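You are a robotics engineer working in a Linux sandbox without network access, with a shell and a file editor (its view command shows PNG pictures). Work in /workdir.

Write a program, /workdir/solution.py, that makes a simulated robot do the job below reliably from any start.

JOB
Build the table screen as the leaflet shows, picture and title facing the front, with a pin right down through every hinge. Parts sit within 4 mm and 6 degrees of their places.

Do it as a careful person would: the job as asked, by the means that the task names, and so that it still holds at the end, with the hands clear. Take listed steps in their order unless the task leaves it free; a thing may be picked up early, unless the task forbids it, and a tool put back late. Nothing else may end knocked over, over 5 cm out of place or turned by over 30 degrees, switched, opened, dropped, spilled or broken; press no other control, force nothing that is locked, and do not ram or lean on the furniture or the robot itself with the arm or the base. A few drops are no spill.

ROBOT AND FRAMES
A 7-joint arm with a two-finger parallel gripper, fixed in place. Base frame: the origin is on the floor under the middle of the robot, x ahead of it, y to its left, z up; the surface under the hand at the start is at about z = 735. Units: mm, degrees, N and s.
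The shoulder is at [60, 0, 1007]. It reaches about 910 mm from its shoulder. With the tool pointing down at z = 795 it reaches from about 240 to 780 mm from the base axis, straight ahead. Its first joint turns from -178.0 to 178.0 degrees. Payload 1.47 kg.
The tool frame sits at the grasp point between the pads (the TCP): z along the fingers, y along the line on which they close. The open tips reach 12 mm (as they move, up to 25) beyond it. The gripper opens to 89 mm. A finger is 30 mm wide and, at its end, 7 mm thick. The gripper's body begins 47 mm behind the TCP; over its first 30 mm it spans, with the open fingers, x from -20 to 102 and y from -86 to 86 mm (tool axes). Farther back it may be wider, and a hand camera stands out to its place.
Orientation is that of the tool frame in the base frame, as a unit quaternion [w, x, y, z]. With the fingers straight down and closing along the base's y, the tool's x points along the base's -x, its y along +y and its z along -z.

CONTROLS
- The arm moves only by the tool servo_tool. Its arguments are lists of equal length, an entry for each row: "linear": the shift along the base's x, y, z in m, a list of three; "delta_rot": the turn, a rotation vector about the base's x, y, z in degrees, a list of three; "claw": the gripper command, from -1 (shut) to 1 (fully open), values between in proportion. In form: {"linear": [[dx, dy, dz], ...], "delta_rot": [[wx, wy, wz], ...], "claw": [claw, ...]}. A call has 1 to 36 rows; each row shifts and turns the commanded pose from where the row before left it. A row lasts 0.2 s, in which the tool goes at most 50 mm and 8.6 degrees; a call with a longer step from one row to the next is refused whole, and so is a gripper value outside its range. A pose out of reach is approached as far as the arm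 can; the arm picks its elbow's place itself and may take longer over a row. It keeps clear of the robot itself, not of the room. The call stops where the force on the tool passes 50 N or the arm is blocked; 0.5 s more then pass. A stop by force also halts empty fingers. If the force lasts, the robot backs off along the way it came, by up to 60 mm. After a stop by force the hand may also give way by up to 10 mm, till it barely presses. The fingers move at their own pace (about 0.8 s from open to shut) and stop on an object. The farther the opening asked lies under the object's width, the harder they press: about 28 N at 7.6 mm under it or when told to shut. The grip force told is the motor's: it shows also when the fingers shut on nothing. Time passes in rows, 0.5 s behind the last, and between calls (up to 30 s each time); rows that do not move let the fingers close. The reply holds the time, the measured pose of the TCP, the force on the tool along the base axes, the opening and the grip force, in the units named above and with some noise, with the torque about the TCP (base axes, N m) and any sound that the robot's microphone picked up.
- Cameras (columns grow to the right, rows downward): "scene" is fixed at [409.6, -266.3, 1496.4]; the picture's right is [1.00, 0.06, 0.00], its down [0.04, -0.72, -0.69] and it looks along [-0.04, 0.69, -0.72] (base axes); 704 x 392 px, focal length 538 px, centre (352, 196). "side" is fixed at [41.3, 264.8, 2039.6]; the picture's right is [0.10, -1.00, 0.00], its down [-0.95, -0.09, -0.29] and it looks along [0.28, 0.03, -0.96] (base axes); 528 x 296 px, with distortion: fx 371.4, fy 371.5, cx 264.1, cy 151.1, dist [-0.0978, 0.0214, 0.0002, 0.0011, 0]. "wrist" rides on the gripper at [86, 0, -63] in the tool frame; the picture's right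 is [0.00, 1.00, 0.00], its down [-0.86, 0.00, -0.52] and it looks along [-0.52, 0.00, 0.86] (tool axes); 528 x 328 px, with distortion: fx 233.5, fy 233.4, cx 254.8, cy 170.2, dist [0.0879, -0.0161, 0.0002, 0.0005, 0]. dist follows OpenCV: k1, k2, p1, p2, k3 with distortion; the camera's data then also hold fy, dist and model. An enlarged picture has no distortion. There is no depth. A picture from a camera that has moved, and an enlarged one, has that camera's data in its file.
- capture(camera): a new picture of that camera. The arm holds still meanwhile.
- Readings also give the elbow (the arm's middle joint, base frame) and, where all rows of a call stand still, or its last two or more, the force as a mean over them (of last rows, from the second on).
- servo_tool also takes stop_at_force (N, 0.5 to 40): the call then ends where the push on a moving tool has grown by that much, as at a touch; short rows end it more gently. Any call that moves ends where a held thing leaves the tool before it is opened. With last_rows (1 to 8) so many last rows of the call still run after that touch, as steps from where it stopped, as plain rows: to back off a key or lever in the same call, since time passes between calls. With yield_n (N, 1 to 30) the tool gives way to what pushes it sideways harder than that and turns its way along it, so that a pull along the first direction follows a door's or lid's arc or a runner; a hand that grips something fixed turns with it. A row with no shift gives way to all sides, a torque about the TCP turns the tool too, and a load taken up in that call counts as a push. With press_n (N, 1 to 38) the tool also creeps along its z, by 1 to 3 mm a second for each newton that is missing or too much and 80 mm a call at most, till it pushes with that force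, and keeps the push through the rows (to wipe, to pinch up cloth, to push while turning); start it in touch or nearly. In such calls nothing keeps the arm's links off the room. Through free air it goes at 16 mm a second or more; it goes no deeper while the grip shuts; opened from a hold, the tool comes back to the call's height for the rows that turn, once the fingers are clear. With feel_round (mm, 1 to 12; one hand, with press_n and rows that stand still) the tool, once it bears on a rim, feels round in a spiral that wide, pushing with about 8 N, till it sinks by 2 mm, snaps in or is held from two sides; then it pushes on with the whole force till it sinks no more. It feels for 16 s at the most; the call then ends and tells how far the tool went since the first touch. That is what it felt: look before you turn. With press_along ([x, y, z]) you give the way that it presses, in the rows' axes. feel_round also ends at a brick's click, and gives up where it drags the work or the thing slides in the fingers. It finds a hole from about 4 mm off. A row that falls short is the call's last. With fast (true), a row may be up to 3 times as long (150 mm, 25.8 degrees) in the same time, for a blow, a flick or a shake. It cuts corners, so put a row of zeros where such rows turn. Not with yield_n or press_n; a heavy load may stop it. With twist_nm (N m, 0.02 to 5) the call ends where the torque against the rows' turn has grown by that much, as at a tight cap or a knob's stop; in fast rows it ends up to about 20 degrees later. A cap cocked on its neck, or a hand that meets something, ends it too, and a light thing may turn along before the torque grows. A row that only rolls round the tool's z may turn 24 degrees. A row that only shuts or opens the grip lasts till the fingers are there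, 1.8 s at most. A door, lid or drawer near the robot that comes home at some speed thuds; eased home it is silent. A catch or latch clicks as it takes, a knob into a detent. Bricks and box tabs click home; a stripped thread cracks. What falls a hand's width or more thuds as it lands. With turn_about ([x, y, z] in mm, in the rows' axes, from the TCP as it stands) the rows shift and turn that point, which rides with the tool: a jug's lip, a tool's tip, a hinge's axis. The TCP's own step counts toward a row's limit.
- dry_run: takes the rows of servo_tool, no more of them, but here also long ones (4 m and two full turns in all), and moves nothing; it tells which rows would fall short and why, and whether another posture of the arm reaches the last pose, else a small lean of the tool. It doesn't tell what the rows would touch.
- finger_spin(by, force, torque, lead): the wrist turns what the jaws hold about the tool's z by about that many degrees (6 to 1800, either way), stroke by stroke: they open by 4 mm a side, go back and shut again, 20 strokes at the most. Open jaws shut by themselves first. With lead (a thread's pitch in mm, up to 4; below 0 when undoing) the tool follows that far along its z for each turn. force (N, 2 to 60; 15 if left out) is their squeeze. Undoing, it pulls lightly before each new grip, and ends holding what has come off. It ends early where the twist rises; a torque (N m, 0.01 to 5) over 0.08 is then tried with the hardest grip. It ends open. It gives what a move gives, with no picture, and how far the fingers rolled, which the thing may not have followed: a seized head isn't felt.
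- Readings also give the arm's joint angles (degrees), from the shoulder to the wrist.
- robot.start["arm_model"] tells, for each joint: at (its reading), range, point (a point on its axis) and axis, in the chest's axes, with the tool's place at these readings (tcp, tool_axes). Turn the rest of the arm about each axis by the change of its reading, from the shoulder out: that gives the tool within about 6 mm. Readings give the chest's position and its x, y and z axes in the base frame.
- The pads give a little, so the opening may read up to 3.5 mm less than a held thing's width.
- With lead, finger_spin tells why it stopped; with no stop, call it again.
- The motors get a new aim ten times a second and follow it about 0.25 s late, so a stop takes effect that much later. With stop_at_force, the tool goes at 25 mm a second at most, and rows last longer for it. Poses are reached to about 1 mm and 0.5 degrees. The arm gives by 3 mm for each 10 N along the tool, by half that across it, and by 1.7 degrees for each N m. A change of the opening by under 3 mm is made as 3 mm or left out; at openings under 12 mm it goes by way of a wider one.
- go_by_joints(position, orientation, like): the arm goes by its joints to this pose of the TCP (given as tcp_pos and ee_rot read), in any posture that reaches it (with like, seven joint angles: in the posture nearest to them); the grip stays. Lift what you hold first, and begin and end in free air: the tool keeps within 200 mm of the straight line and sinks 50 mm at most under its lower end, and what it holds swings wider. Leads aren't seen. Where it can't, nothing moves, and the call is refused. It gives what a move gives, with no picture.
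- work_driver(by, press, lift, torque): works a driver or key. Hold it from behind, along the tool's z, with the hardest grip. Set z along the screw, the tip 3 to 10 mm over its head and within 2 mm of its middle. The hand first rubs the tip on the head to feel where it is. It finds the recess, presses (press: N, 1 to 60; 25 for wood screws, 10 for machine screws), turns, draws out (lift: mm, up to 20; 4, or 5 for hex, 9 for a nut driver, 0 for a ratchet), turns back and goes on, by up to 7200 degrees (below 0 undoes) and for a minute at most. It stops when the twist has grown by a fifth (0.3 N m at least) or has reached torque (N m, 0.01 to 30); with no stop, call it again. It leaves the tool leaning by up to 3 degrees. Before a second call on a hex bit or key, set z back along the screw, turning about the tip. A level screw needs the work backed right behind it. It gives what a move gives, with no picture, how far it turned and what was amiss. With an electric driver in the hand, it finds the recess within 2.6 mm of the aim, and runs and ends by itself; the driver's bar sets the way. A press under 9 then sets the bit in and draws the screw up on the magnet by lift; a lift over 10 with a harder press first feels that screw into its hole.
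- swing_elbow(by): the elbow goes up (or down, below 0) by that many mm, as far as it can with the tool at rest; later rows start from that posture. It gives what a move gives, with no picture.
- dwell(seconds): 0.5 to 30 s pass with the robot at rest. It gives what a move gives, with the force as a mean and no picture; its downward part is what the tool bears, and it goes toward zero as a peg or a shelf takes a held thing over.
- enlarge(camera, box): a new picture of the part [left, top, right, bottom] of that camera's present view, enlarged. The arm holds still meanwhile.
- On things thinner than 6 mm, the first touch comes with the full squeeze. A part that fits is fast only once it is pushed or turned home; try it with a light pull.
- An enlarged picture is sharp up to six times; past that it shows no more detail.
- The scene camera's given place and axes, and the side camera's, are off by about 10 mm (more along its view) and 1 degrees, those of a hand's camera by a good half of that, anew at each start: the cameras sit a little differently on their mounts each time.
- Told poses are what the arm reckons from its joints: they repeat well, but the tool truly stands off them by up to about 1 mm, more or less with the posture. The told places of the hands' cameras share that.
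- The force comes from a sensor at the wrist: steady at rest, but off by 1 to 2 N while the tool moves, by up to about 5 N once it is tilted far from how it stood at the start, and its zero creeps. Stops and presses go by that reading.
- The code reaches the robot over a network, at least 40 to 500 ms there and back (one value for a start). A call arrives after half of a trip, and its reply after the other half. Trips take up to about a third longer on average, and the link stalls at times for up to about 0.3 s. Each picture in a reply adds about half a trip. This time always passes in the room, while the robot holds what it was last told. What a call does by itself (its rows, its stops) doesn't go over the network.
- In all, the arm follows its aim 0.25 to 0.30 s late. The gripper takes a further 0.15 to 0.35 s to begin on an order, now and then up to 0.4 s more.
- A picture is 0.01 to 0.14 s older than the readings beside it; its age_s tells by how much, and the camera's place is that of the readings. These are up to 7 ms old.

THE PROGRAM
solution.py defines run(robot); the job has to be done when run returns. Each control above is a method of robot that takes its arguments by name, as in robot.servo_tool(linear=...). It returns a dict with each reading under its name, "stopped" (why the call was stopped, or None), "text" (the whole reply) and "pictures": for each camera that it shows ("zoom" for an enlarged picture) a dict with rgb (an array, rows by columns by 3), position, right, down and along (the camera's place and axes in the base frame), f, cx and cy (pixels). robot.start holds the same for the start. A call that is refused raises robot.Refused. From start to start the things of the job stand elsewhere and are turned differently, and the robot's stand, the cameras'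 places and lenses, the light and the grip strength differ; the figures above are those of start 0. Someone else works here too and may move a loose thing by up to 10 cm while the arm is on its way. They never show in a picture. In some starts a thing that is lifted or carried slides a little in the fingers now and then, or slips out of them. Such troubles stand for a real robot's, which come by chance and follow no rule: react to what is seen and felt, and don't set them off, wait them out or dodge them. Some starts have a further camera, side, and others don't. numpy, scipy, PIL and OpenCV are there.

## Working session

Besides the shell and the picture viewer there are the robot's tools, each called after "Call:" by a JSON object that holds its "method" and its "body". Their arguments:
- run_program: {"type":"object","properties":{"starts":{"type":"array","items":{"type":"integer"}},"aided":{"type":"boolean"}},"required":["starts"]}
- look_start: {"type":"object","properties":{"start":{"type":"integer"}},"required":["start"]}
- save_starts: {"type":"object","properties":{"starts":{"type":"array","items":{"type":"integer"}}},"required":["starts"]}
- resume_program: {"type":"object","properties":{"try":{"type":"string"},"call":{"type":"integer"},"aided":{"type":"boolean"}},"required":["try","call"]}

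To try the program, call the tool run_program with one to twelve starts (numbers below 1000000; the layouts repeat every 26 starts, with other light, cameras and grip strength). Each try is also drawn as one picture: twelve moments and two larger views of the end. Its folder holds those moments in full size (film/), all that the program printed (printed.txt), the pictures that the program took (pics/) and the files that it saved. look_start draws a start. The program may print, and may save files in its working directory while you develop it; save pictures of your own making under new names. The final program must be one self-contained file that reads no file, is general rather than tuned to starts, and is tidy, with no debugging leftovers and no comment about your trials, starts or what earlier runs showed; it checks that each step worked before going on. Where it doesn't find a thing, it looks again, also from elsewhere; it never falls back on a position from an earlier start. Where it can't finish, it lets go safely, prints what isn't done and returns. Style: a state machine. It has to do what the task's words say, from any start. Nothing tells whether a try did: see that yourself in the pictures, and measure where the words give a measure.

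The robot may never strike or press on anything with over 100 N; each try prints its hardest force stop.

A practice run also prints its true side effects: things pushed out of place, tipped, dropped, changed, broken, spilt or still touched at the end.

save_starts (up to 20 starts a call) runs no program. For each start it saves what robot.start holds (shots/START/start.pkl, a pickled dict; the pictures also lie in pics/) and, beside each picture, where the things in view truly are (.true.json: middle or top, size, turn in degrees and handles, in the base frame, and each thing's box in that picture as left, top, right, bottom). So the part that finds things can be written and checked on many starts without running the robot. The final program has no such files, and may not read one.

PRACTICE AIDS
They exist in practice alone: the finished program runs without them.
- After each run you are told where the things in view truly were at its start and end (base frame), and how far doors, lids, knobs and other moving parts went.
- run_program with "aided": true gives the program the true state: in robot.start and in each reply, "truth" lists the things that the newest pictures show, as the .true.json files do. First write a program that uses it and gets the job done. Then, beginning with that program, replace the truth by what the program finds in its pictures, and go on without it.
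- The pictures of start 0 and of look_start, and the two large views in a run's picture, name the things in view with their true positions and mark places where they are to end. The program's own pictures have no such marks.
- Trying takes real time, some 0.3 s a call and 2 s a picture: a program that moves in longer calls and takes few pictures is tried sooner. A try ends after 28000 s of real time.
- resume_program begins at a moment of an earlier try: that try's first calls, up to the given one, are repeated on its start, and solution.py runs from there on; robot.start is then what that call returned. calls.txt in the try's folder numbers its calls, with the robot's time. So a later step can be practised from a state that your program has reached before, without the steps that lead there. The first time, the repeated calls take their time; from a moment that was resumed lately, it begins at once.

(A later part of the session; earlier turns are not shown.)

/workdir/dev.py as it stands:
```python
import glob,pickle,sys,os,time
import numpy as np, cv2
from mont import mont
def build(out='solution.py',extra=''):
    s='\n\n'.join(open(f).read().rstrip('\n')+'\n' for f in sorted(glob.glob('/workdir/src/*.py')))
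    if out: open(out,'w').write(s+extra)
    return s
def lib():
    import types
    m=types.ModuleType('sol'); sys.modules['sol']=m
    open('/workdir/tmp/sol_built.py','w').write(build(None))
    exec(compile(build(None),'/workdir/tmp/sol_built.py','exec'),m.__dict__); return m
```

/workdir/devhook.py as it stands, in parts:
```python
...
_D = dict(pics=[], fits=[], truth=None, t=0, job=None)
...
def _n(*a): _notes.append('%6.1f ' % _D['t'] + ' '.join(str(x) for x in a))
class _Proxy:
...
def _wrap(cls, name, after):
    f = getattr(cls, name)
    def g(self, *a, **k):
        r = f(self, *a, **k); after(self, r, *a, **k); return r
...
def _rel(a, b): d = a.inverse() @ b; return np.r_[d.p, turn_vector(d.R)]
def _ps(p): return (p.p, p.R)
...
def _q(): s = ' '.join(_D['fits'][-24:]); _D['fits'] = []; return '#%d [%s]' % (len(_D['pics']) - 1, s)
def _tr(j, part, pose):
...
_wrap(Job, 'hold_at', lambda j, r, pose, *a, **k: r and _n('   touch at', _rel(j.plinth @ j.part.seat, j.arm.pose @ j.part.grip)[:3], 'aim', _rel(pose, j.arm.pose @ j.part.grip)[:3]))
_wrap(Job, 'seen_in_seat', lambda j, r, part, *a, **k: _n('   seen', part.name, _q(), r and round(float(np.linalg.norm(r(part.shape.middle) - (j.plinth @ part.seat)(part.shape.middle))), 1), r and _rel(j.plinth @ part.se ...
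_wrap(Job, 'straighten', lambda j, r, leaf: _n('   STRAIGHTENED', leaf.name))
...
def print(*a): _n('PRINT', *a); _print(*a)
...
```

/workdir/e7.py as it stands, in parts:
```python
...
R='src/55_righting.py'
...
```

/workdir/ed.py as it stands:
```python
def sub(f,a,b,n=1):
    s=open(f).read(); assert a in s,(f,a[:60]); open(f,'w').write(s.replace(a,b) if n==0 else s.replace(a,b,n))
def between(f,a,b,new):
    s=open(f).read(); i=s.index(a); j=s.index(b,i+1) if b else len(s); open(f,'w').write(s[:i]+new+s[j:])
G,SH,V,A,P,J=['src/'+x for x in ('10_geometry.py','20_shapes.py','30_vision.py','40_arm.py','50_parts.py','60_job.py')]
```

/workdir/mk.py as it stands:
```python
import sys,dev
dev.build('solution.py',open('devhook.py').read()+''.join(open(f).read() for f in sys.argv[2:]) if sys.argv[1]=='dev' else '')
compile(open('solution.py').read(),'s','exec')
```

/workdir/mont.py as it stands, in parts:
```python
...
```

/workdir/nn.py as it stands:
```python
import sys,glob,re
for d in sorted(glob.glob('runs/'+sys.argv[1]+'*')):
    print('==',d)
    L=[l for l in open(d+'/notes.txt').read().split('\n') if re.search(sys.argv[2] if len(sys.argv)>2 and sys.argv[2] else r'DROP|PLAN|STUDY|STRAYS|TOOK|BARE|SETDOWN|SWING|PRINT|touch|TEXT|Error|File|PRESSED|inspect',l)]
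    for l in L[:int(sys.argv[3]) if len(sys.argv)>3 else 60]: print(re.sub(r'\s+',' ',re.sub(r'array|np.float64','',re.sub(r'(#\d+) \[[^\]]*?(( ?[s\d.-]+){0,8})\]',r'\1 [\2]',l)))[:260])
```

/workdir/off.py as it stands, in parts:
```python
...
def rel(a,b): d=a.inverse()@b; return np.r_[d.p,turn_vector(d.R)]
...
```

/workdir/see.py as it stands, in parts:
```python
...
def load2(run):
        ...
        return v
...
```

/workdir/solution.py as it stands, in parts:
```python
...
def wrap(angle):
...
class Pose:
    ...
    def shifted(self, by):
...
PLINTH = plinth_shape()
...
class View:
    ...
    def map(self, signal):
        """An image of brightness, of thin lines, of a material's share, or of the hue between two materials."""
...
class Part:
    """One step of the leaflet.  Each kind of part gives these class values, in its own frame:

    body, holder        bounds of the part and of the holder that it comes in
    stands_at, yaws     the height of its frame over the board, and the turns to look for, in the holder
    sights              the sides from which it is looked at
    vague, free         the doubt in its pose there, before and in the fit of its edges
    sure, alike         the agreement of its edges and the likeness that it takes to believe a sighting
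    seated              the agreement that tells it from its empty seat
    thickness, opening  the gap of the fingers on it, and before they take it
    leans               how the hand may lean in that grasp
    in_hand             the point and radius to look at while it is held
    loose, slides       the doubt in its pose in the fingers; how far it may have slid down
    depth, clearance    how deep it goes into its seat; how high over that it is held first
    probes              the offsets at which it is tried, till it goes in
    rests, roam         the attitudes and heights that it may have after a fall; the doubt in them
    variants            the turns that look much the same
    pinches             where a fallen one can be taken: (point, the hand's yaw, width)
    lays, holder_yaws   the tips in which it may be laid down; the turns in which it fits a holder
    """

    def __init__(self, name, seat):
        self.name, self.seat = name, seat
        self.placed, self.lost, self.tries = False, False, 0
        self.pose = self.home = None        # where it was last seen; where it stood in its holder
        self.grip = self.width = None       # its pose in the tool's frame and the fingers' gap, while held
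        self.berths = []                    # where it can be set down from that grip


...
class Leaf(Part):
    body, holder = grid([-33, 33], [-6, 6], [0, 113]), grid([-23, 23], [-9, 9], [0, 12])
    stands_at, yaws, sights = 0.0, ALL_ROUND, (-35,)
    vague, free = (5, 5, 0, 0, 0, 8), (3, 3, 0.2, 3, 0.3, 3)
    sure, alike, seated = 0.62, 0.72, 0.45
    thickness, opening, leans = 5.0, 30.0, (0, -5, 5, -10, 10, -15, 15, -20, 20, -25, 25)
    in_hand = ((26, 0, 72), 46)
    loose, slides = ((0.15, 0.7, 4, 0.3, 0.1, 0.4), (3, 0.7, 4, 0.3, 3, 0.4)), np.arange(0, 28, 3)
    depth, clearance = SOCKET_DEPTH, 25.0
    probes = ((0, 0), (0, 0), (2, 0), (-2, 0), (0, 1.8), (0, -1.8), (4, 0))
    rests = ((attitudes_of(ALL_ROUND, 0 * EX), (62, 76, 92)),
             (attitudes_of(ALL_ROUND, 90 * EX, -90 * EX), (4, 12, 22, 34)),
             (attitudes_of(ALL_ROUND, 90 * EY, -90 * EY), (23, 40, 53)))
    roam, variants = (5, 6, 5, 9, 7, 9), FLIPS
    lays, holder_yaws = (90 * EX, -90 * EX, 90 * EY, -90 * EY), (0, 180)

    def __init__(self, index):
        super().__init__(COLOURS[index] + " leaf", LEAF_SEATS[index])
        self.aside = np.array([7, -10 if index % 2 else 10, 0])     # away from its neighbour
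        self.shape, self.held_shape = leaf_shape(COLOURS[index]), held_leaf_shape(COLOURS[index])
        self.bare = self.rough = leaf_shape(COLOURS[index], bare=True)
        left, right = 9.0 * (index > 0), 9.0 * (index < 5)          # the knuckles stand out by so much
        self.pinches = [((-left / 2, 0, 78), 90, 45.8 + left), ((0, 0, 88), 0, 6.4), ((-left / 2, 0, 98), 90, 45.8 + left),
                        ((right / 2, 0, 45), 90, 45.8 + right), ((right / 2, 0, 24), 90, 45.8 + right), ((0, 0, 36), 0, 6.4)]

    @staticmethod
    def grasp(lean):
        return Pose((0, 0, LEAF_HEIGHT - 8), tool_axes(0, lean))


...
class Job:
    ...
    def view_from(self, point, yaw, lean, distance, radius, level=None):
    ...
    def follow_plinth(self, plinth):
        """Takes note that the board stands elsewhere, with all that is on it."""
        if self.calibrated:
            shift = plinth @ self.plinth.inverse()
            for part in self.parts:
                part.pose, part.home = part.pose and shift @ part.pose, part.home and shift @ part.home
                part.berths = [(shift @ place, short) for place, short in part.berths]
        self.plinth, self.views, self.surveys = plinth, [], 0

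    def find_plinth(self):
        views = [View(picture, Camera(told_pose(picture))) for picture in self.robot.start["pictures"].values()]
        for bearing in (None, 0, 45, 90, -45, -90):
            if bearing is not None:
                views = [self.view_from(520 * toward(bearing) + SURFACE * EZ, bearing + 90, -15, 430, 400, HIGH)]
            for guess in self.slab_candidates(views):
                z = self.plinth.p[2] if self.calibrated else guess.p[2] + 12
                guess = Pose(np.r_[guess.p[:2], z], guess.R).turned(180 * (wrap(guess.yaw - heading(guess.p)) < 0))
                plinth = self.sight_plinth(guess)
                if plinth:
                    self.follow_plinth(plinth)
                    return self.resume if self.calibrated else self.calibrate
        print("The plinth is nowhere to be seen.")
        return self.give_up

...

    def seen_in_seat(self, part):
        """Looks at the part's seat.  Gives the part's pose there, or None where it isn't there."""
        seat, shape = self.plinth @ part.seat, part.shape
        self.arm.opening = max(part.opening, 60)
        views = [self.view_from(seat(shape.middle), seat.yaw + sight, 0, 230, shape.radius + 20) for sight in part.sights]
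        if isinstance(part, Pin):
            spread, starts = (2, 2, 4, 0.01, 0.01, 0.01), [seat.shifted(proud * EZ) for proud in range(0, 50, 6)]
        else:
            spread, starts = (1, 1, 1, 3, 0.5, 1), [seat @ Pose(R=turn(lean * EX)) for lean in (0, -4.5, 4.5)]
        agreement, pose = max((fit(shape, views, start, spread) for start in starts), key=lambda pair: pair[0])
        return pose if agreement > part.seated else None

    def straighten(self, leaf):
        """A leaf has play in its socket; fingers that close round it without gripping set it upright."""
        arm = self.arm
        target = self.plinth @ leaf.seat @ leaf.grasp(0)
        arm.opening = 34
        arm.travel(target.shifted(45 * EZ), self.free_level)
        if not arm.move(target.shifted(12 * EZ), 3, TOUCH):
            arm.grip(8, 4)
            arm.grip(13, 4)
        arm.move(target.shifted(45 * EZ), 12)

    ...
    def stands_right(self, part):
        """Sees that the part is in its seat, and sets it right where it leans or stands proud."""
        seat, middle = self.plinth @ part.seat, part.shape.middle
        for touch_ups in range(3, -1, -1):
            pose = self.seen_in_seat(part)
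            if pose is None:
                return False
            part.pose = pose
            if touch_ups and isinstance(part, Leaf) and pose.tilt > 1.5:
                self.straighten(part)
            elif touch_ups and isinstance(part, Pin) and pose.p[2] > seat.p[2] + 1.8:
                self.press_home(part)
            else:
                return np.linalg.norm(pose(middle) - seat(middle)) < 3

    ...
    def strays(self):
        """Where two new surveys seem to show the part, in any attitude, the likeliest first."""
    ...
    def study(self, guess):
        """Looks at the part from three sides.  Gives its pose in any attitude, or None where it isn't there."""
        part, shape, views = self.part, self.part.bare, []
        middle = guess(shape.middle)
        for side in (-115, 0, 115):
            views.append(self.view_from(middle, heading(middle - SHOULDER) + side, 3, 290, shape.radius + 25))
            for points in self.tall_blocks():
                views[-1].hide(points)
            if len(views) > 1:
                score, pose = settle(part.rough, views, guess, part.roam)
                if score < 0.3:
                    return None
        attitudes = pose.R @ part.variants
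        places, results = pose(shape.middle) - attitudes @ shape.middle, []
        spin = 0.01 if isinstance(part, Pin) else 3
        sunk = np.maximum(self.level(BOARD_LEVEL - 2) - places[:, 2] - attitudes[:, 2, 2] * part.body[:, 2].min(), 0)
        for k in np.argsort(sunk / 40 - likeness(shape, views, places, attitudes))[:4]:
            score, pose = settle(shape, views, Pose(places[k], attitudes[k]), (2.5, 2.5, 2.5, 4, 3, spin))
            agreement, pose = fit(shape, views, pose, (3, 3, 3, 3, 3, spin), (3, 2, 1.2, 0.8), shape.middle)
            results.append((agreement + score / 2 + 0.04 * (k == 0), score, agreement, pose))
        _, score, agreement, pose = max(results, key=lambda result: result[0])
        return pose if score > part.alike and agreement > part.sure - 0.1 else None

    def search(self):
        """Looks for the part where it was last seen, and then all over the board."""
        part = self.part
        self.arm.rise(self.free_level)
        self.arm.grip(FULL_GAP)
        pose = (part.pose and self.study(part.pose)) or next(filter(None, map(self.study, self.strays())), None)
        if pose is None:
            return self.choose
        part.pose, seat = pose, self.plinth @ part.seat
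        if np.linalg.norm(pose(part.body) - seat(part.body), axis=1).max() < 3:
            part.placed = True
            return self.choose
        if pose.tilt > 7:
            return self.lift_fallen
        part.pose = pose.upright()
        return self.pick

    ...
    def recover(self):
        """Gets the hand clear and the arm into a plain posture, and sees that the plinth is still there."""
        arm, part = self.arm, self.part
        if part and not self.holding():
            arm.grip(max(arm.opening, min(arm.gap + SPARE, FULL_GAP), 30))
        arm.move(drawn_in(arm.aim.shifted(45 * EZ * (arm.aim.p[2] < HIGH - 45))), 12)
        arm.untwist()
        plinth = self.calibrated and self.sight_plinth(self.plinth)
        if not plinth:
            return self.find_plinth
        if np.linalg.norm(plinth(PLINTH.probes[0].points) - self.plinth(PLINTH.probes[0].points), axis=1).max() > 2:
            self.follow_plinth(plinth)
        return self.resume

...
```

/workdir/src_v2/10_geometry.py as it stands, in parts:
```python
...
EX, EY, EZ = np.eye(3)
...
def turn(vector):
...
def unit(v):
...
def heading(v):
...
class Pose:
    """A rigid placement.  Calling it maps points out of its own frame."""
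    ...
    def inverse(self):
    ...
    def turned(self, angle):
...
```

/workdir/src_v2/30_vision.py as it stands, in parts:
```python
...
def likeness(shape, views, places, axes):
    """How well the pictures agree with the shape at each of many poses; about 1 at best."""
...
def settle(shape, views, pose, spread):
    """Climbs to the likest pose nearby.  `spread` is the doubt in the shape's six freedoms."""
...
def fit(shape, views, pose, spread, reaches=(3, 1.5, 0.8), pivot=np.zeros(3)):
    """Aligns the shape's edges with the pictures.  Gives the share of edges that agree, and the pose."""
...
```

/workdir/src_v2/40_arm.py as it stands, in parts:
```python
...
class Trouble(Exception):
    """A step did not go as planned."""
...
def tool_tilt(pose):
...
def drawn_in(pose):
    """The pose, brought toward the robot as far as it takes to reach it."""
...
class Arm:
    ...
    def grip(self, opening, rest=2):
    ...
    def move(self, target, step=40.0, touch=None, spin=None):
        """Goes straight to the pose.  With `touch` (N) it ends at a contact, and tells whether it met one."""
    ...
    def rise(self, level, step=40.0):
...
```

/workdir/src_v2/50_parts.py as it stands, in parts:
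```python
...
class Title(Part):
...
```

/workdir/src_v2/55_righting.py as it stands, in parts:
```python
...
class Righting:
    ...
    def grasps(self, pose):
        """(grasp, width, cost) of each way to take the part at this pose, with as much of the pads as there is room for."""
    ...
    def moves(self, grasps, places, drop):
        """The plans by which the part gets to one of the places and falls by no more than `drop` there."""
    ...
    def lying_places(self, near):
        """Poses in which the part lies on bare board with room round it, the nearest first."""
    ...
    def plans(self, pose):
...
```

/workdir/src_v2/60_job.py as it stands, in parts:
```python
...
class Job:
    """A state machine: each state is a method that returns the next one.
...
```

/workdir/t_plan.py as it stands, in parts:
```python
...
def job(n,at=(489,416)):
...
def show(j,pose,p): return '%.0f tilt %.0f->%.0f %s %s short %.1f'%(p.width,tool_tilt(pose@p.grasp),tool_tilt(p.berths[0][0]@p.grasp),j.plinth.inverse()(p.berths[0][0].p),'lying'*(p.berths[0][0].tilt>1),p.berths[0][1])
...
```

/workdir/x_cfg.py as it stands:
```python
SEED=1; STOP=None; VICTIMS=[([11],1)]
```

```bash
cd /workdir && for s in 66 67 78; do python3 nn.py 027_start$s '' 20; done; cat see.py
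```

```text
== runs/027_start66
 325.0 touch at [ 1.3 -0.2 4.1] aim [1.1 0.2 7.1]
 642.0 DROP title plate [ 110.1 -151.1 130.8]
 644.9 TEXT ['heard: thud'] [-23.2, -2.4, 38.6, 127.2, 14.7, 43.5, 142.4]
 648.0 PRINT carry: dropped
 710.5 STUDY title plate #73 [ s0.90 0.49 s0.90 0.49 s0.27 0.36 s0.72 0.30] [ 124.3 -164.8 -18. ] None 
 750.2 STRAYS #81 [0.38] [(112, -156, -23), (112, -164, -18), (92, -152, 0), (132, -152, 0)]
 766.6 STUDY title plate #84 [ s0.94 0.95 s0.94 0.95 s0.55 0.21 s0.44 0.40] [ 112. -156. -23.] (([ 109.2, -157.5, -20.4]), 88.8, ([-0.1, 1. , 0. ]), ([ 0., -0., 1.])) TRUE [-1.5 -0.3 0.7] tilt 90
 766.6 PRINT There is no room to take the title plate.
 769.5 PRINT Not done: title plate
== runs/027_start67
 377.6 touch at [ 0.4 -0.1 0.7] aim [0.5 0.4 3.7]
 751.9 DROP title plate [ 125.7 -167.7 37.1]
 759.5 PRINT carry: dropped
 795.4 STUDY title plate #70 [ s0.92 0.38 s0.45 0.53 s0.68 0.53 s0.89 0.56] [ 124.2 -164.6 -18. ] (([ 127.4, -154.3, -32.3]), 156.8, ([ 0. , -0.4, -0.9]), ([ 0. , 0.9, -0.4])) TRUE [ 0.5 9.4 -9.6] tilt 90
 795.4 PRINT There is no room to take the title plate.
 799.0 PRINT Not done: title plate
== runs/027_start78
 285.8 touch at [0.1 0.5 0.9] aim [0.2 0.6 3.9]
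 475.0 touch at [ 0.2 0.8 -0.4] aim [0.1 1.1 3.3]
 649.1 DROP title plate [ 19.6 -54.9 131. ]
 652.0 TEXT ['heard: thud'] [-57.5, -37.2, 90.6, 119.7, 48.7, 50.2, 143.5]
 655.4 PRINT carry: dropped
 713.5 STUDY title plate #72 [s0.15] [ 124.7 -165.1 -18. ] None 
 749.5 STRAYS #80 [0.14] [(12, -44, -1), (-124, 0, -28), (20, -56, -11)]
 765.2 STUDY title plate #83 [ s0.94 0.95 s0.58 0.43 s0.61 0.42 s0.54 0.52] [ 12. -44. -1.] (([ 20.9, -52.2, -18.4]), 29.7, ([-0. , 0.5, 0.9]), ([-0. , 0.9, -0.5])) TRUE [ 0.3 1.2 -0.6] tilt 31
 765.2 PRINT There is no room to take the title plate.
 768.1 PRINT Not done: title plate
from off import *
def load2(run):
    D=pickle.load(open(glob.glob('runs/'+run+'*')[0]+'/log.pkl' if not run.startswith('runs') else run+'/log.pkl','rb')); cam=Camera(Pose(*D['mount'])); cam.grey=D['grey']
    def view(i,fingers=True):
        l=D['pics'][i]; p=dict(l['pic']); p['rgb']=cv2.imdecode(p['rgb'],1); v=View(p,cam,Pose(*l['carrier']))
        if fingers: v.hide_fingers(l['gap'])
        return v
    return D,view,D['plinth'] and Pose(*D['plinth'])
if __name__=='__main__':
    D,view,pl=load2(sys.argv[1]); ims=[]; sc=float(sys.argv[4]) if len(sys.argv)>4 else 1
    for i in eval(sys.argv[2]):
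        l=D['pics'][i]; best={}
        for q,p,pcs in l['fits']:
            k=len(pcs),pcs[0][0].sum()
            if q>best.get(k,(-1,))[0]: best[k]=(q,Shape([Piece(*c) for c in pcs],[],EZ,1),Pose(*p))
        ims.append(draw(view(i,False),[b[1:] for b in best.values()] if len(sys.argv)<6 else [],sc,f"{i} {l['tag']}",mask=False))
    mont(ims,'tmp/a.png',int(sys.argv[3]))
```

```bash
cd /workdir && grep -l "left the tool" runs/*/printed.txt runs/*/notes.txt 2>/dev/null | sed 's/\/[a-z]*.txt//' | sort -u; for d in $(grep -l "left the tool" runs/*/notes.txt | sed 's/\/notes.txt//'); do echo == $d; grep -B1 "TEXT.*left the tool" $d/notes.txt | sed 's/  */ /g' | cut -c1-200; done; head -c 1500 runs/027_start65/calls.txt; ls runs/027_start65 | head
```

```text
runs/014_start10
runs/015_start29
runs/024_start52
runs/026_start60
runs/027_start65
== runs/014_start10
 267.2 examine orange leaf #27 [c1.18,0.41,0.28,0.26,0.23,0.18,0.17,0.13 s1.00 0.93 s0.66 0.46] [-252. -152. -30.] [-249.8 -150.4 -29.8 0.1 -0. -0.1] TRUE [0. 0.3 0. ] tilt 0
 280.7 TEXT ['stopped in row 6: the held thing left the tool; the commanded pose is now the measured one'] [49.1, -0.6, 27.0, 119.8, 0.3, 60.3, 121.3]
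== runs/015_start29
 219.1 examine green leaf #24 [c1.30,0.40,0.10 s1.18 0.96 s0.85 0.55] [-244. 24. -30.] [-244.8 24.7 -29.8 0.1 0.1 0.1] TRUE [-0.6 -0.2 -0.5] tilt 0
 232.7 TEXT ['stopped in row 5: the held thing left the tool; the commanded pose is now the measured one'] [64.9, 45.4, 9.2, 55.1, -6.7, 79.8, 117.5]
== runs/024_start52
 379.5 STUDY blue leaf #47 [s1.29 s1.30 s1.31 0.82 s1.27 0.72 s0.76 0.46 s0.80 0.44] [ 250.2 -150.5 32.1] (array([ 250.1, -144.2, 31.8]), 6.5, array([0. , 0.1, 1. ]), array([-0. , -1. , 0.1])) TRUE [-
 393.1 TEXT ['stopped in row 7: the held thing left the tool; the commanded pose is now the measured one'] [-7.9, 9.1, 24.7, 104.2, -4.2, 67.5, -116.7]
== runs/026_start60
 218.6 examine green leaf #24 [c1.26,0.47,0.14 s1.06 0.95 s0.78 0.54] [-244. 28. -30.] [-244.7 24.7 -29.8 0.1 -0.1 0.1] TRUE [-0.4 -0.6 -0.2] tilt 0
 232.8 TEXT ['stopped in row 7: the held thing left the tool; the commanded pose is now the measured one'] [57.8, 38.6, 6.7, 59.2, -4.3, 82.1, 108.5]
== runs/027_start65
 729.5 examine title plate #64 [s1.08 0.92 s0.84 0.98] [ 124. -164. -30.] [ 124.9 -164.9 -30. 0.5 0. 0.1] TRUE [-0.6 0.1 0.4] tilt 0
 744.0 TEXT ['stopped in row 5: the held thing left the tool; the commanded pose is now the measured one'] [28.9, -1.9, 5.1, 157.8, 19.2, 9.7, 150.3]
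1 2.0 s servo_tool
2 4.7 s go_by_joints
3 8.7 s servo_tool
4 9.1 s enlarge
5 12.5 s servo_tool
6 12.9 s enlarge
7 15.8 s servo_tool
8 16.2 s enlarge
9 19.3 s servo_tool
10 19.7 s enlarge
11 24.4 s servo_tool
12 24.8 s enlarge
13 27.6 s servo_tool
14 28.1 s enlarge
15 32.8 s servo_tool
16 33.2 s enlarge
17 36.3 s servo_tool
18 36.7 s enlarge
19 39.6 s servo_tool
20 40.1 s enlarge
21 43.5 s servo_tool
22 43.9 s enlarge
23 47.0 s servo_tool
24 47.4 s enlarge
25 49.3 s servo_tool
26 57.5 s servo_tool
27 62.9 s servo_tool
28 63.3 s enlarge
29 66.0 s servo_tool
30 66.4 s enlarge
31 74.8 s servo_tool
32 79.4 s servo_tool
33 79.8 s enlarge
34 82.4 s servo_tool
35 82.8 s enlarge
36 85.0 s servo_tool
37 88.4 s servo_tool
38 88.8 s enlarge
39 91.8 s servo_tool
40 93.3 s servo_tool
41 97.3 s servo_tool
42 99.2 s servo_tool
43 101.2 s servo_tool
44 104.2 s servo_tool
45 109.7 s servo_tool
46 115.1 s servo_tool
47 115.5 s enlarge
48 118.6 s servo_tool
49 120.5 s servo_tool
50 124.6 s servo_tool
51 127.4 s servo_tool
52 129.8 s servo_tool
53 131.1 s servo_tool
54 133.7 s servo_tool
55 134.1 s enlarge
56 135.7 s servo_tool
57 138.6 s servo_tool
58 139.0 s enlarge
59 141.5 s servo_tool
60 143.1 s servo_tool
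61 147.3 s servo_tool
62 149.2 s servo_tool
63 151.2 s servo_tool
64 154.2 s servo_tool
65 158.2 s servo_tool
66 163.4 s servo_tool
67 163.8 s enlarge
68 166.6 s servo_tool
69 168.4 s servo_tool
70 172.6 s servo_tool
71 175.4 s servo_tool
72 177.7 s servo_tool
73 179.7 s servo_tool
74 182.calls.txt
film
film.png
log.pkl
notes.txt
pics
printed.txt
solution.py
```

```bash
cd /workdir && python3 see.py 027_start65 "[64,66,71,72,73]" 3 1 x && python3 -c "
from PIL import Image; print(Image.open('tmp/a.png').size)"
```

```text
(1584, 656)
```

View /workdir/tmp/a.png

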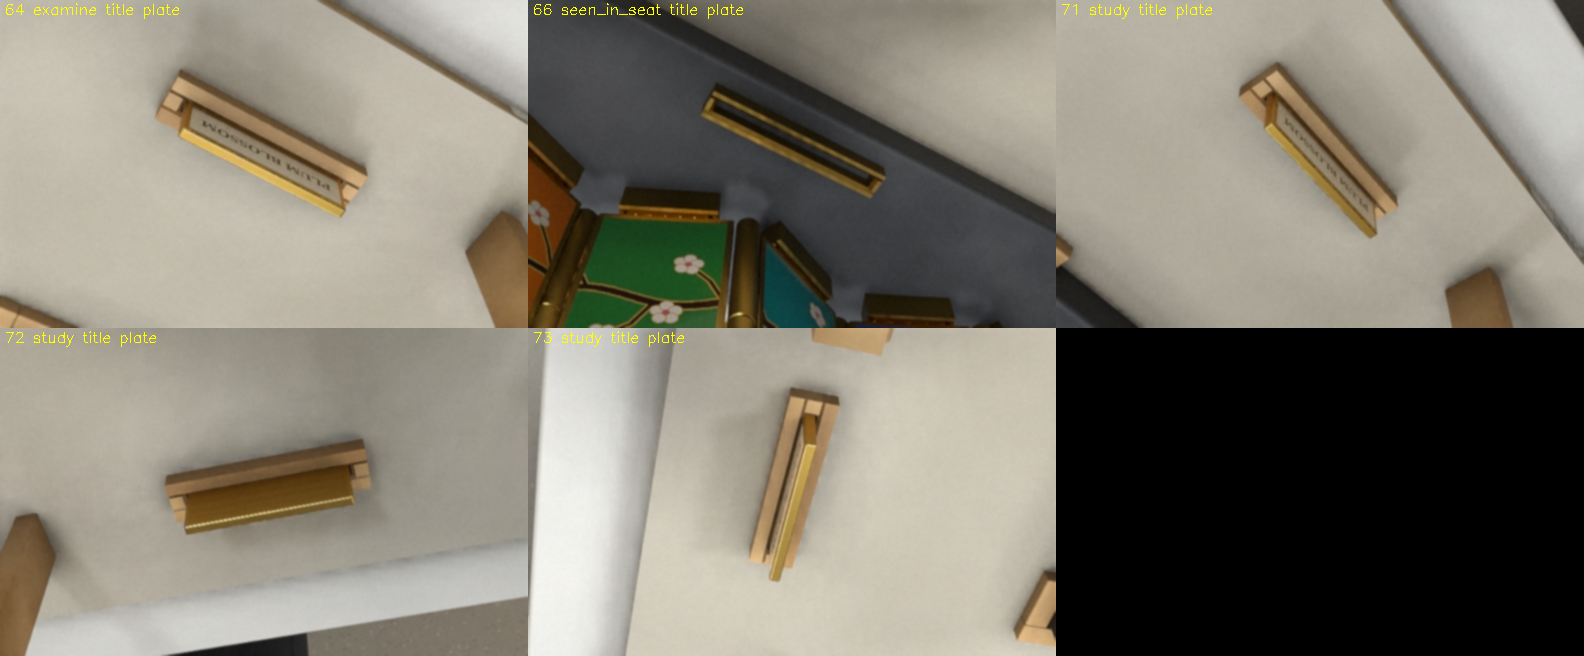

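```bash
cd /workdir && cat t_plan2.py; echo ------; cat off.py | head -40
```

```text
from t_plan import *
from collections import Counter
rng=np.random.default_rng(1); C=Counter()
for n in eval(sys.argv[1]):
    j,r=job(n); part=j.part; k=0
    while k<int(sys.argv[2]):
        f=rng.choice([0,rng.uniform(0,1)]); p=part.home.p+f*((j.plinth@part.seat).p-part.home.p); p[:2]+=rng.normal(0,45,2); p[2]=747
        lay={Leaf:[90*EX,-90*EX]+([90*EY] if n==5 else [-90*EY] if n==0 else []),Pin:[86*EX],Title:[90*EX,-90*EX]}[type(part)]; lay=lay[rng.integers(len(lay))]
        R=turn(rng.uniform(0,360)*EZ)@turn(lay); pose=Pose(p-R@part.body.mean(0),R)
        x,y=r.cells(pose(block(4,*zip(part.body.min(0),part.body.max(0))))).T
        if abs(r.heights[y,x]-747).max()>1: continue
        pose.p[2]=747+(22.9 if lay[1] else {Leaf:3.7,Pin:7.1,Title:2}[type(part)]); k+=1
        t=time.time(); pl=next(r.plans(pose),None); kind='none' if pl is None else 'lying' if pl.berths[0][0].tilt>1 else 'direct'; C[type(part).__name__,kind]+=1
        if kind=='none' or '-v' in sys.argv or time.time()-t>10: print(part.name,j.plinth.inverse()(pose(part.bare.middle))[:2],round(heading(j.plinth.R.T@pose.R[:,2])),lay,len(list(r.grasps(pose))),pl and show(j,pose,pl),'%.1fs'%(time.time()-t))
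print(C)
------
import pickle,glob,time,sys,numpy as np,cv2
import dev
from mont import mont
S=dev.lib(); from sol import *
def load(run):
    D=pickle.load(open(run+'/log.pkl','rb')); st=D['start']; q=st['ee_rot']
    tool=Pose(st['tcp_pos'],Rotation.from_quat([*q[1:],q[0]]).as_matrix()); told=tool.inverse()@told_pose(st['pictures']['wrist'])
    cam=Camera(told)
    def view(l):
        v=View(l['pic'],cam,Pose(l['tcp'],told_pose(l['pic']).R@told.R.T)); v.hide_fingers(l['gap']); return v
    return D,cam,view
def draw(v,items,sc=1,txt='',reach=0.8,mask=True):
    im=cv2.resize(np.clip(v.rgb[:,:,::-1]-5,0,255).astype(np.uint8),None,fx=sc,fy=sc,interpolation=cv2.INTER_CUBIC)
    if mask:
        for c in cv2.findContours(1-v.clear,cv2.RETR_LIST,cv2.CHAIN_APPROX_SIMPLE)[0]: cv2.polylines(im,[(c*sc).astype(np.int32)],True,(255,128,0),1)
    for shape,pose in items:
        for pc in shape.pieces:
            if pc.facing is not None and unit(pose.inverse()(v.pose.p)-pc.points.mean(0))@pc.facing<0.08: continue
            for u in v.project(pose(outline(pc,pose,v)[0])): cv2.circle(im,tuple(int(x) for x in np.clip((u+0.5)*sc,-9,9999)),0,(0,0,255),-1)
        e=find_edges(shape,pose,v,reach)
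        for u,m in zip(e.pixels,e.misses(pose)): cv2.circle(im,tuple(int(x) for x in (u+0.5)*sc),1 if sc>1.2 else 0,(0,255,0) if abs(m)<1.5 else (255,0,255),-1)
    cv2.putText(im,txt,(4,14),0,0.5,(0,255,255),1); return im
RUNS=sorted(glob.glob('runs/009_*')+glob.glob('runs/010_*'))
def true_plinth(D):
    T=D['start']['truth']; B=turn(-45*EZ)
    est=[np.array(t['centre'][:2])-(B@[x,y,0])[:2] for n,x,y in (('title',125,-110),('blue',-330,-10),('teal',335,-10),('green',-245,80),('orange',-250,-95),('purple',254.6,-95),('red',240.4,80)) for t in T if t['name'].startswith(n)]
    return Pose(np.r_[np.mean(est,0),777]+B@[0,55,0],B)

def calibrated(run):
    D,cam,view=load(run); c=pickle.load(open('tmp/cal2.pkl','rb'))[run]; cam.mount=Pose(c[0],c[1]); cam.grey=c[2]
    return D,cam,view,Pose(c[3],c[4]),true_plinth(D)
POS=dict(purple=(250,-95),blue=(-330,-10),teal=(335,-10),green=(-245,80),orange=(-250,-95),red=(245,80))
def rel(a,b): d=a.inverse()@b; return np.r_[d.p,turn_vector(d.R)]
np.set_printoptions(precision=1,suppress=True,linewidth=200)
```

```bash
cd /workdir && cat t_plan.py | head -30; timeout 500 python3 t_plan2.py "[11]" 14 -v 2>&1 | cut -c1-220
```

```text
from off import *
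HOME=dict(zip(range(12),[(250,-150),(-330,-65),(335,-65),(-245,25),(-250,-150),(245,25)]+[(12-38*k,-173) for k in range(5)]+[(125,-165)]))
def job(n,at=(489,416)):
    j=Job.__new__(Job); j.plinth=Pose((*at,777),turn(-45*EZ)); j.leaves=[Leaf(i) for i in range(6)]; j.parts=j.leaves+[Pin(k) for k in range(5)]+[Title()]
    for i,p in enumerate(j.parts):
        p.home=p.pose=j.plinth@Pose((*HOME[i],-30+p.stands_at))
        if i<n: p.placed=True; p.pose=j.plinth@p.seat
    j.part=part=j.parts[n]
    holders=[o.home.turned(y) for o in j.parts for y in part.holder_yaws if type(o) is type(part) and (o.placed or o is part)]
    return j,Righting(part,j.all_blocks(),holders,j.plinth(grid(span(330,30),range(-180,61,30),[BOARD_LEVEL])))
def show(j,pose,p): return '%.0f tilt %.0f->%.0f %s %s short %.1f'%(p.width,tool_tilt(pose@p.grasp),tool_tilt(p.berths[0][0]@p.grasp),j.plinth.inverse()(p.berths[0][0].p),'lying'*(p.berths[0][0].tilt>1),p.berths[0][1])
if __name__=='__main__':
    j,r=job(0); R=np.array([[0,0,1],[1,0,0],[0,1,0.]]); R=np.c_[np.cross([0,0,1],[1,0,0]),[0,0,1],[1,0,0]]
    pose=j.plinth@Pose(np.array([151.8,-92.3,-26.3])-R@(62*EZ),R)
    t=time.time(); g=list(r.grasps(pose)); print(len(g),time.time()-t,[(round(tool_tilt(pose@a)),round(c)) for a,b,c in g])
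    L=list(r.lying_places(pose.p)); print(len(L),time.time()-t)
    for pl in L[:400:40]: print(j.plinth.inverse()(pl(62*EZ)),j.plinth.R.T@pl.R[:,2],len(r.moves(g,[pl],3)),len(list(r.grasps(pl))),len(r.moves(r.grasps(pl),r.holders,7.5)))
title plate [ 113.2 -127.9] -113 [-90.  -0.  -0.] 18 60 tilt 5->5 [ 146.8 -107.9  -27.5] lying short 0.0 5.8s
title plate [ 12.8 -93.7] -116 [-90.  -0.  -0.] 15 60 tilt 0->0 [ 77.9 -86.8 -27.5] lying short 1.1 11.8s
title plate [133.9 -91.4] -59 [90.  0.  0.] 23 60 tilt 50->40 [ 125. -165.  -30.]  short 0.9 0.5s
title plate [  25.3 -104.9] 77 [-90.  -0.  -0.] 14 60 tilt 15->15 [111.2 -81.2 -27.5] lying short 0.2 15.9s
title plate [  78.4 -113.2] 70 [-90.  -0.  -0.] 7 60 tilt 15->15 [111.2 -81.2 -27.5] lying short 0.2 10.9s
title plate [  67.3 -112.5] -144 [90.  0.  0.] 35 60 tilt 0->0 [ 77.9 -86.8 -27.5] lying short 1.1 2.5s
title plate [ 115.4 -120.1] 60 [-90.  -0.  -0.] 16 60 tilt 0->0 [111.2 -81.2 -27.5] lying short 0.1 4.4s
title plate [  49.8 -104.8] -45 [-90.  -0.  -0.] 0 None 0.5s
title plate [ 173.4 -120.7] 137 [90.  0.  0.] 39 60 tilt 5->5 [ 167.9 -116.8  -27.5] lying short 0.0 1.1s
title plate [ 47.2 -84.6] -37 [-90.  -0.  -0.] 2 60 tilt 20->20 [153.2 -77.9 -27.5] lying short 0.0 5.4s
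title plate [ 125.8 -121.2] -49 [90.  0.  0.] 17 60 tilt 30->30 [111.2 -81.2 -27.5] lying short 1.8 1.5s
title plate [ 28.5 -71.7] 92 [90.  0.  0.] 0 None 0.3s
title plate [ -30.2 -103. ] 145 [-90.  -0.  -0.] 0 None 0.5s
title plate [  35.3 -106.6] 160 [90.  0.  0.] 0 None 0.5s
Counter({('Title', 'lying'): 9, ('Title', 'none'): 4, ('Title', 'direct'): 1})
```

```bash
cd /workdir && cat > t_p3.py <<'EOF'
from t_plan import *
def test(at,mid,z,y):
    j,r=job(11,at); z=unit(np.array(z,float)); y=unit(np.array(y,float)-z*(z@y)); R=np.c_[np.cross(y,z),y,z]
    pose=j.plinth@Pose(np.array(mid)-R@(12*EZ),R); g=list(r.grasps(pose)); t=time.time()
    print(at,mid,'grasps',[(round(tool_tilt(pose@a)),round(c)) for a,b,c in g])
    L=list(r.lying_places(pose.p)); ok=[pl for pl in L if r.moves(r.grasps(pl),r.holders,2.5)] if '-a' in sys.argv else []
    print(' places',len(L),'with follow-on',len(ok),[(tuple(j.plinth.inverse()(pl(12*EZ))[:2].round()),round(heading(j.plinth.R.T@pl.R[:,2])),round(pl.R[2,1])) for pl in ok[:12]])
    p=next(r.plans(pose),None); print(' ->',p and show(j,pose,p),'%.1f s'%(time.time()-t))
test((560,345),(109.2,-157.5,-19),(-0.1,1,0),(0,0,1))
test((525,451),(127,-145,-28),(0,1,0),(0,0,1))
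test((489,416),(20.9,-52.2,-18.4),(0,0.5,0.87),(0,0.87,-0.5))
EOF
timeout 560 python3 t_p3.py 2>&1 | sed 's/np.float64//g' | cut -c1-600
```

```text
(560, 345) (109.2, -157.5, -19) grasps [(35, 14)]
 places 1588 with follow-on 0 []
 -> None 0.6 s
(525, 451) (127, -145, -28) grasps [(5, 6), (10, 7), (15, 8), (15, 8), (10, 7), (5, 6), (20, 12), (25, 15), (5, 12), (10, 13), (10, 13), (5, 12), (5, 18), (5, 18)]
 places 1588 with follow-on 0 []
 -> 60 tilt 15->15 [ 146.8 -107.9  -27.5] lying short 2.7 3.1 s
(489, 416) (20.9, -52.2, -18.4) grasps []
 places 1588 with follow-on 0 []
 -> None 0.3 s
```

```bash
cd /workdir && grep -h "SIGHT\| plinth #" runs/02[3-7]*/notes.txt | grep SIGHT | sed 's/  */ /g' | cut -c1-200; sed -n 50,53p runs/027_start65/notes.txt | cut -c1-200; echo; grep -h "examine title" runs/0[12]*/notes.txt | grep -v None | sed 's/.*\(s[0-9.-]* [0-9.]* s[0-9.-]* [0-9.]*\)\].*/\1/' | sort | tr '\n' ';'
```

```text
 153.3 SIGHT #19 [s0.99 s0.64 0.90] [ 0.1 0.4 0. 0. -0. -0.2]
 406.3 SIGHT #48 [s1.10 s0.76 0.87] [ 0.1 0.1 -0. -0. -0. 0. ]
 510.4 SIGHT #56 [s1.05 s0.74 0.87] [-0.1 0.5 0. 0. 0. -0. ]
 158.4 SIGHT #19 [s1.00 s0.67 0.78] [ 0. 0.2 -0. -0. -0. 0.1]
 512.6 SIGHT #47 [s0.85 s0.72 0.85] [-0.6 1.2 0. 0. -0. -0.2]
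 649.5 SIGHT #62 [s0.84 s0.71 0.90] [-0.1 -0.2 -0. -0. 0. 0.1]
 417.9 SIGHT #41 [s0.86 s0.80 0.78] [ 0.2 0.7 0. 0. -0. -0.4]
 803.3 SIGHT #91 [s0.88 s0.74 0.57] None
 811.6 SIGHT #92 [c0.91,0.51 c0.85,0.44 c0.71,0.44 s0.67 s0.76 1.00] [-0.1 0.7 -0. 0. 0. 0.4]
 412.4 SIGHT #41 [s0.80 s0.63 0.89] [ 0.1 0.8 0. -0. -0. 0. ]
 509.4 SIGHT #52 [s0.82 s0.57 0.88] [-0.1 0.2 -0. 0. -0. -0. ]
1078.8 SIGHT #133 [s0.79 s0.64 0.91] [ 0.2 0.5 -0. -0. -0. -0.2]
 244.1 SIGHT #25 [s0.98 s0.80 0.73] [ 0.4 0.1 -0. -0. -0. 0.1]
 759.5 SIGHT #65 [s0.77 s0.68 0.83] [ 0. 1.5 -0. 0. -0. -0.4]
1238.5 SIGHT #126 [s0.75 s0.68 0.95] [-0.3 0.3 0. 0. -0. 0.2]
1936.8 SIGHT #214 [s0.75 s0.69 0.74] [-0.5 -0.4 -0. 0. 0. 0.1]
2553.7 SIGHT #293 [s0.76 s0.71 0.85] [-0.4 -0.3 -0. 0. -0. 0.4]
 658.5 SIGHT #65 [s0.82 s0.73 0.81] [-0.5 1. 0. 0. -0. -0.6]
 771.5 SIGHT #66 [s0.84 s0.66 0.98] [-0.1 1.2 -0. -0. -0. -0.1]
 666.1 SIGHT #65 [s0.89 s0.83 0.76] [ 0.4 0.7 0. -0. -0. -3. ]
 756.2 UNTWIST [30.1, -11.5, 2.0, 113.0, 0.2, 78.4, 89.7]
 759.5 SIGHT #65 [s0.77 s0.68 0.83] [ 0.   1.5 -0.   0.  -0.  -0.4]
 765.2    seen title plate #66 [0.57 0.28 0.62] None None 
 801.6 survey #70 []

s0.45 0.17 s0.59 0.63;s0.48 0.21 s0.56 0.63;s0.50 0.21 s0.71 0.62;s0.60 0.51 s0.48 0.97;s0.65 0.58 s0.43 0.84;s0.68 0.66 s0.36 0.98;s0.74 0.63 s0.29 0.61;s0.83 0.91 s0.66 0.96;s0.86 0.85 s0.75 0.98;s0.90 0.85 s0.70 0.96;s0.94 0.98 s0.80 0.96;s1.07 0.95 s0.93 0.98;s1.08 0.92 s0.84 0.98;s1.11 0.93 s0.86 0.96;s1.14 0.99 s0.94 0.98;s1.15 0.90 s0.87 0.98;s1.15 0.91 s1.01 0.96;s1.15 0.93 s0.89 0.96;s1.15 0.93 s0.93 0.98;s1.15 0.96 s0.93 0.98;s1.15 0.98 s0.88 0.98;s1.15 0.99 s0.84 0.98;s1.15 0.99 s0.93 0.98;s1.16 0.96 s0.90 0.98;s1.16 0.99 s0.88 0.98;s1.17 0.95 s0.89 0.95;s1.17 0.99 s0.93 0.95;s1.18 0.79 s1.02 0.96;s1.19 0.72 s0.96 0.98;s1.19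 0.82 s1.00 0.98;s1.19 0.97 s1.00 0.96;s1.20 0.77 s0.94 0.96;s1.21 0.92 s0.99 0.95;s1.21 0.99 s0.97 0.96;s1.21 0.99 s0.98 1.00;s1.21 0.99 s0.99 0.96;s1.22 0.95 s0.97 0.98;s1.22 0.96 s1.02 0.98;s1.22 0.99 s0.94 0.98;s1.22 0.99 s1.00 0.98;s1.23 0.97 s0.97 0.96;s1.23 0.99 s0.97 0.98;s1.24 0.99 s0.96 0.96;s1.25 0.98 s0.99 0.95;s1.26 0.83 s1.03 0.98;s1.27 0.97 s0.91 0.43;s1.27 0.99 s0.99 0.98;
```

```bash
cd /workdir && cat > t_e3.py <<'EOF'
from see import *
part=Title(); shape=part.shape
for run,ids in (('027_start65',[64,71,72,73,106,107,108]),('027_start66',[71,72,73]),('027_start67',[68,69,70]),('027_start78',[70,71,72])):
    D,view,pl=load2(run); home=pl@Pose((125,-165,-30))
    for i in ids:
        v=view(i); res=[]
        for flip in (0,180):
            s,p=settle(shape,[v],home.turned(flip),part.vague); a,p=fit(shape,[v],p,part.free,(5,2.5,1.2,0.8)); res.append((s+a/4,s,a,p))
        _,s,a,p=max(res,key=lambda r:r[0]); print(run,i,D['pics'][i]['tag'],'s %.2f a %.2f'%(s,a),rel(home,p),'side',round(heading(pl.R.T@(v.pose.p-home.p))))
EOF
python3 t_e3.py
```

```text
027_start65 64 examine title plate s 1.07 a 0.91 [ 1.1 -0.3 -0.   0.5  0.   0.6] side -58
027_start65 71 study title plate s 1.24 a 0.95 [ 0.1 -0.4 -0.   0.1  0.   0.8] side -36
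027_start65 72 study title plate s 1.57 a 0.89 [ 1.3  3.2 -0.1 -0.3 -0.   0.8] side 80
027_start65 73 study title plate s 0.84 a 0.91 [ 0.9 -1.  -0.  -0.8 -0.   0.8] side -166
027_start65 106 study title plate s 1.23 a 0.94 [ 0.1 -0.  -0.   0.   0.   0.8] side -35
027_start65 107 study title plate s 1.55 a 0.89 [ 1.2  3.  -0.1 -0.3 -0.   0.8] side 80
027_start65 108 study title plate s 0.85 a 0.87 [ 0.9 -1.1  0.  -0.9 -0.   0.8] side -165
027_start66 71 study title plate s 1.05 a 0.71 [ -13.8    9.9    0.     0.    -0.7 -176.2] side -52
027_start66 72 study title plate s 0.90 a 0.75 [-14.7   6.1   0.    0.6   0.    3.9] side 63
027_start66 73 study title plate s 0.50 a 0.23 [-24.1   7.9  -0.    0.3   0.1  23.5] side 178
027_start67 68 study title plate s 0.96 a 0.70 [  9.5   5.2  -0.   -0.   -0.  179.1] side -42
027_start67 69 study title plate s 0.61 a 0.26 [  -0.4  -10.1    0.     0.     0.  -180. ] side 74
027_start67 70 study title plate s 1.05 a 0.64 [ -8.   12.6  -0.   -0.   -0.  179. ] side -172
027_start78 70 photograph_board title plate s 0.63 a 0.71 [  11.5    2.9   -0.    -0.     0.4 -177.1] side -30
027_start78 71 study title plate s 0.70 a 0.83 [  12.4    3.5   -0.     0.    -0.2 -176.9] side -39
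027_start78 72 study title plate s 0.56 a 0.83 [ 6.3 11.  -0.  -0.2  0.   2.9] side 76
```

```bash
cd /workdir && cat > t_e4.py <<'EOF'
from see import *
part=Title(); shape=part.shape
for run,ids in (('027_start65',[64,71,72,73,106,107,108]),('027_start66',[71,72,73]),('027_start67',[68,69,70]),('027_start78',[70,71,72])):
    D,view,pl=load2(run); home=pl@Pose((125,-165,-30))
    for i in ids:
        v=view(i)
        a,p=max((fit(shape,[v],home@Pose(R=turn(l*EX)),(1,1,1,3,.5,1)) for l in (0,-4.5,4.5)),key=lambda r:r[0]); print(run,i,D['pics'][i]['tag'],'s %.2f a %.2f'%(likeness(shape,[v],p.p[None],p.R)[0],a),rel(home,p),'side',round(heading(pl.R.T@(v.pose.p-home.p))))
EOF
python3 t_e4.py
```

```text
027_start65 64 examine title plate s 1.02 a 0.95 [ 1.  -0.3 -0.1  0.6  0.1  0.6] side -58
027_start65 71 study title plate s 1.14 a 0.95 [-0.1 -0.3 -0.3  0.1  0.1  0.8] side -36
027_start65 72 study title plate s 1.33 a 1.00 [0.8 0.  0.4 0.4 0.3 0.5] side 80
027_start65 73 study title plate s 0.00 a 1.00 [ 0.5  1.6  0.7  5.9 -0.1  1.3] side -166
027_start65 106 study title plate s 1.15 a 0.95 [-0.1  0.1 -0.2  0.1  0.2  0.8] side -35
027_start65 107 study title plate s 1.32 a 1.00 [ 0.8 -0.2  0.5  0.3  0.1  0.7] side 80
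027_start65 108 study title plate s 0.00 a 1.00 [ 0.5  1.4  0.7  5.8 -0.1  1.3] side -165
027_start66 71 study title plate s 0.57 a 0.20 [-0.3  0.5  0.3  5.9  0.2 -0.6] side -52
027_start66 72 study title plate s 0.25 a 0.67 [ 1.1  1.5 -1.4 -5.8  0.  -0.3] side 63
027_start66 73 study title plate s 0.08 a 0.51 [-0.7  0.7 -0.3  2.5 -0.2  3.3] side 178
027_start67 68 study title plate s 0.58 a 0.51 [ 0.1 -0.9 -0.3  7.3  0.1 -0.1] side -42
027_start67 69 study title plate s 0.10 a 0.85 [-1.4  1.4 -0.4 -8.3 -0.   0. ] side 74
027_start67 70 study title plate s 0.41 a 0.49 [ -1.2  -2.5  -0.8 -12.4  -0.2  -0.1] side -172
027_start78 70 photograph_board title plate s -0.33 a 0.58 [ 0.1 -0.2 -0.3  7.1 -0.2  1.4] side -30
027_start78 71 study title plate s -0.36 a 0.66 [ 0.  -1.  -1.1 -0.1 -0.3  2.9] side -39
027_start78 72 study title plate s 0.12 a 0.00 [ 0.  0.  0.  0.  0. -0.] side 76
```

```bash
cd /workdir && cat > e9.py <<'EOF'
from ed import *
sub(P,"    seated              the agreement that tells it from its empty seat\n","    seated              the agreement that tells it from an empty seat or holder\n")
sub(P,"sure, alike, seated = 0.62, 0.72, 0.45","sure, alike, seated = 0.62, 0.72, 0.48")
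between(J,"    def seen_in_seat(","    def straighten(",'''    def seen_at(self, part, place):
        """Looks at a seat or holder.  Gives the part's pose there, or None where it isn't there."""
        shape = part.shape
        self.arm.opening = max(part.opening, 60)
        views = [self.view_from(place(shape.middle), place.yaw + sight, 0, 230, shape.radius + 20) for sight in part.sights]
        if isinstance(part, Pin):
            spread, starts = (2, 2, 4, 0.01, 0.01, 0.01), [place.shifted(proud * EZ) for proud in range(0, 50, 6)]
        else:
            spread, starts = (1, 1, 1, 3, 0.5, 1), [place @ Pose(R=turn(lean * EX)) for lean in (0, -4.5, 4.5)]
        agreement, pose = max((fit(shape, views, start, spread) for start in starts), key=lambda pair: pair[0])
        return pose if agreement > part.seated else None

''')
sub(J,"pose = self.seen_in_seat(part)","pose = self.seen_at(part, seat)")
sub(J,"agreement > part.sure - 0.1 else None","agreement > part.seated else None")
sub(J,'''        """Looks for the part where it was last seen, and then all over the board."""''','''        """Looks for the part where it was last seen, in its holder, and then all over the board."""''')
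sub(J,'''        pose = (part.pose and self.study(part.pose)) or next(filter(None, map(self.study, self.strays())), None)
''','''        pose = (part.pose and (self.study(part.pose) or self.seen_at(part, part.home or part.pose))
                or next(filter(None, map(self.study, self.strays())), None))
''')
sub(J,'''        """Takes note that the board stands elsewhere, with all that is on it."""
        if self.calibrated:
            shift''','''        """Where the board stands elsewhere than it did, takes note of that for all that is on it."""
        if self.calibrated:
            if np.linalg.norm(plinth.p - self.plinth.p) < 3 and abs(wrap(plinth.yaw - self.plinth.yaw)) < 4:
                return
            shift''')
sub(J,'''        if np.linalg.norm(plinth(PLINTH.probes[0].points) - self.plinth(PLINTH.probes[0].points), axis=1).max() > 2:
            self.follow_plinth(plinth)
''','''        self.follow_plinth(plinth)
''')
sub('devhook.py',"_wrap(Job, 'seen_in_seat', lambda j, r, part, *a, **k: _n('   seen', part.name, _q(), r and round(float(np.linalg.norm(r(part.shape.middle) - (j.plinth @ part.seat)(part.shape.middle))), 1), r and _rel(j.plinth @ part.seat, r), _tr(j, part, r)))",
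 "_wrap(Job, 'seen_at', lambda j, r, part, at: _n('   seen', part.name, _q(), r and round(float(np.linalg.norm(r(part.shape.middle) - at(part.shape.middle))), 1), r and _rel(at, r), _tr(j, part, r)))")
EOF
python3 e9.py && python3 mk.py dev && grep -n "seen_in_seat" solution.py; grep -h "   seen .* leaf" runs/02[0-7]*/notes.txt | grep -v None | sed 's/.*#[0-9]* \[\([^]]*\)\].*/\1/' | awk '{m=0; for(i=NF-2;i<=NF;i++) if($i>m)m=$i; print m}' | sort -n | head -8 | tr '\n' ' '
```

```text
0.60 0.61 0.62 0.62 0.62 0.63 0.63 0.63 
```

```bash
cd /workdir && cat > e10.py <<'EOF'
from ed import *
sub(J,'''        pose = (part.pose and (self.study(part.pose) or self.seen_at(part, part.home or part.pose))
                or next(filter(None, map(self.study, self.strays())), None))
''','''        pose = (part.pose and self.study(part.pose)) or (part.home and self.seen_at(part, part.home))
        pose = pose or next(filter(None, map(self.study, self.strays())), None)
''')
EOF
python3 e10.py; cat > x_slip.py <<'EOF'

def run(robot):
    j = _D['job'] = Job(_Proxy(robot)); arm = j.arm
    rng = np.random.default_rng(int(abs(robot.start['pictures']['wrist']['rgb'].astype(int).sum())) + SEED)
    victims = {}
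    for names, k in VICTIMS:
        for n in rng.choice(names, k, replace=False): victims[j.parts[n].name] = 1
    carry0 = Job.carry
    def carry(self):
        part = self.part
        if not victims.pop(part.name, 0): return carry0(self)
        h = rng.uniform(8, HMAX)
        arm.move(drawn_in(arm.aim.shifted((part.pose.p[2] + h - (arm.pose @ part.grip).p[2]) * EZ)), 10)
        _n('DROP', part.name, round(h), self.plinth.inverse()((arm.pose @ part.grip).p))
        arm.grip(part.width + 14, 6); arm.rise(self.free_level + 40); arm.grip(0)
        raise Trouble('dropped')
    Job.carry = carry
    try: j.run()
    except Exception: _n(_tb.format_exc()); raise
    finally:
        open('notes.txt', 'w').write('\n'.join(_notes) + '\n'); c = j.arm.camera
        _pk.dump(dict(pics=_D['pics'], mount=_ps(c.mount), grey=c.grey, plinth=j.plinth and _ps(j.plinth)), open('log.pkl', 'wb'))
EOF
echo 'SEED=1; HMAX=60; VICTIMS=[([0,1,2,3,4,5],1),([6,7,8,9,10],1),([11],1)]' > x_cfg.py; python3 mk.py dev x_slip.py x_cfg.py
```

```text
(no output)
```

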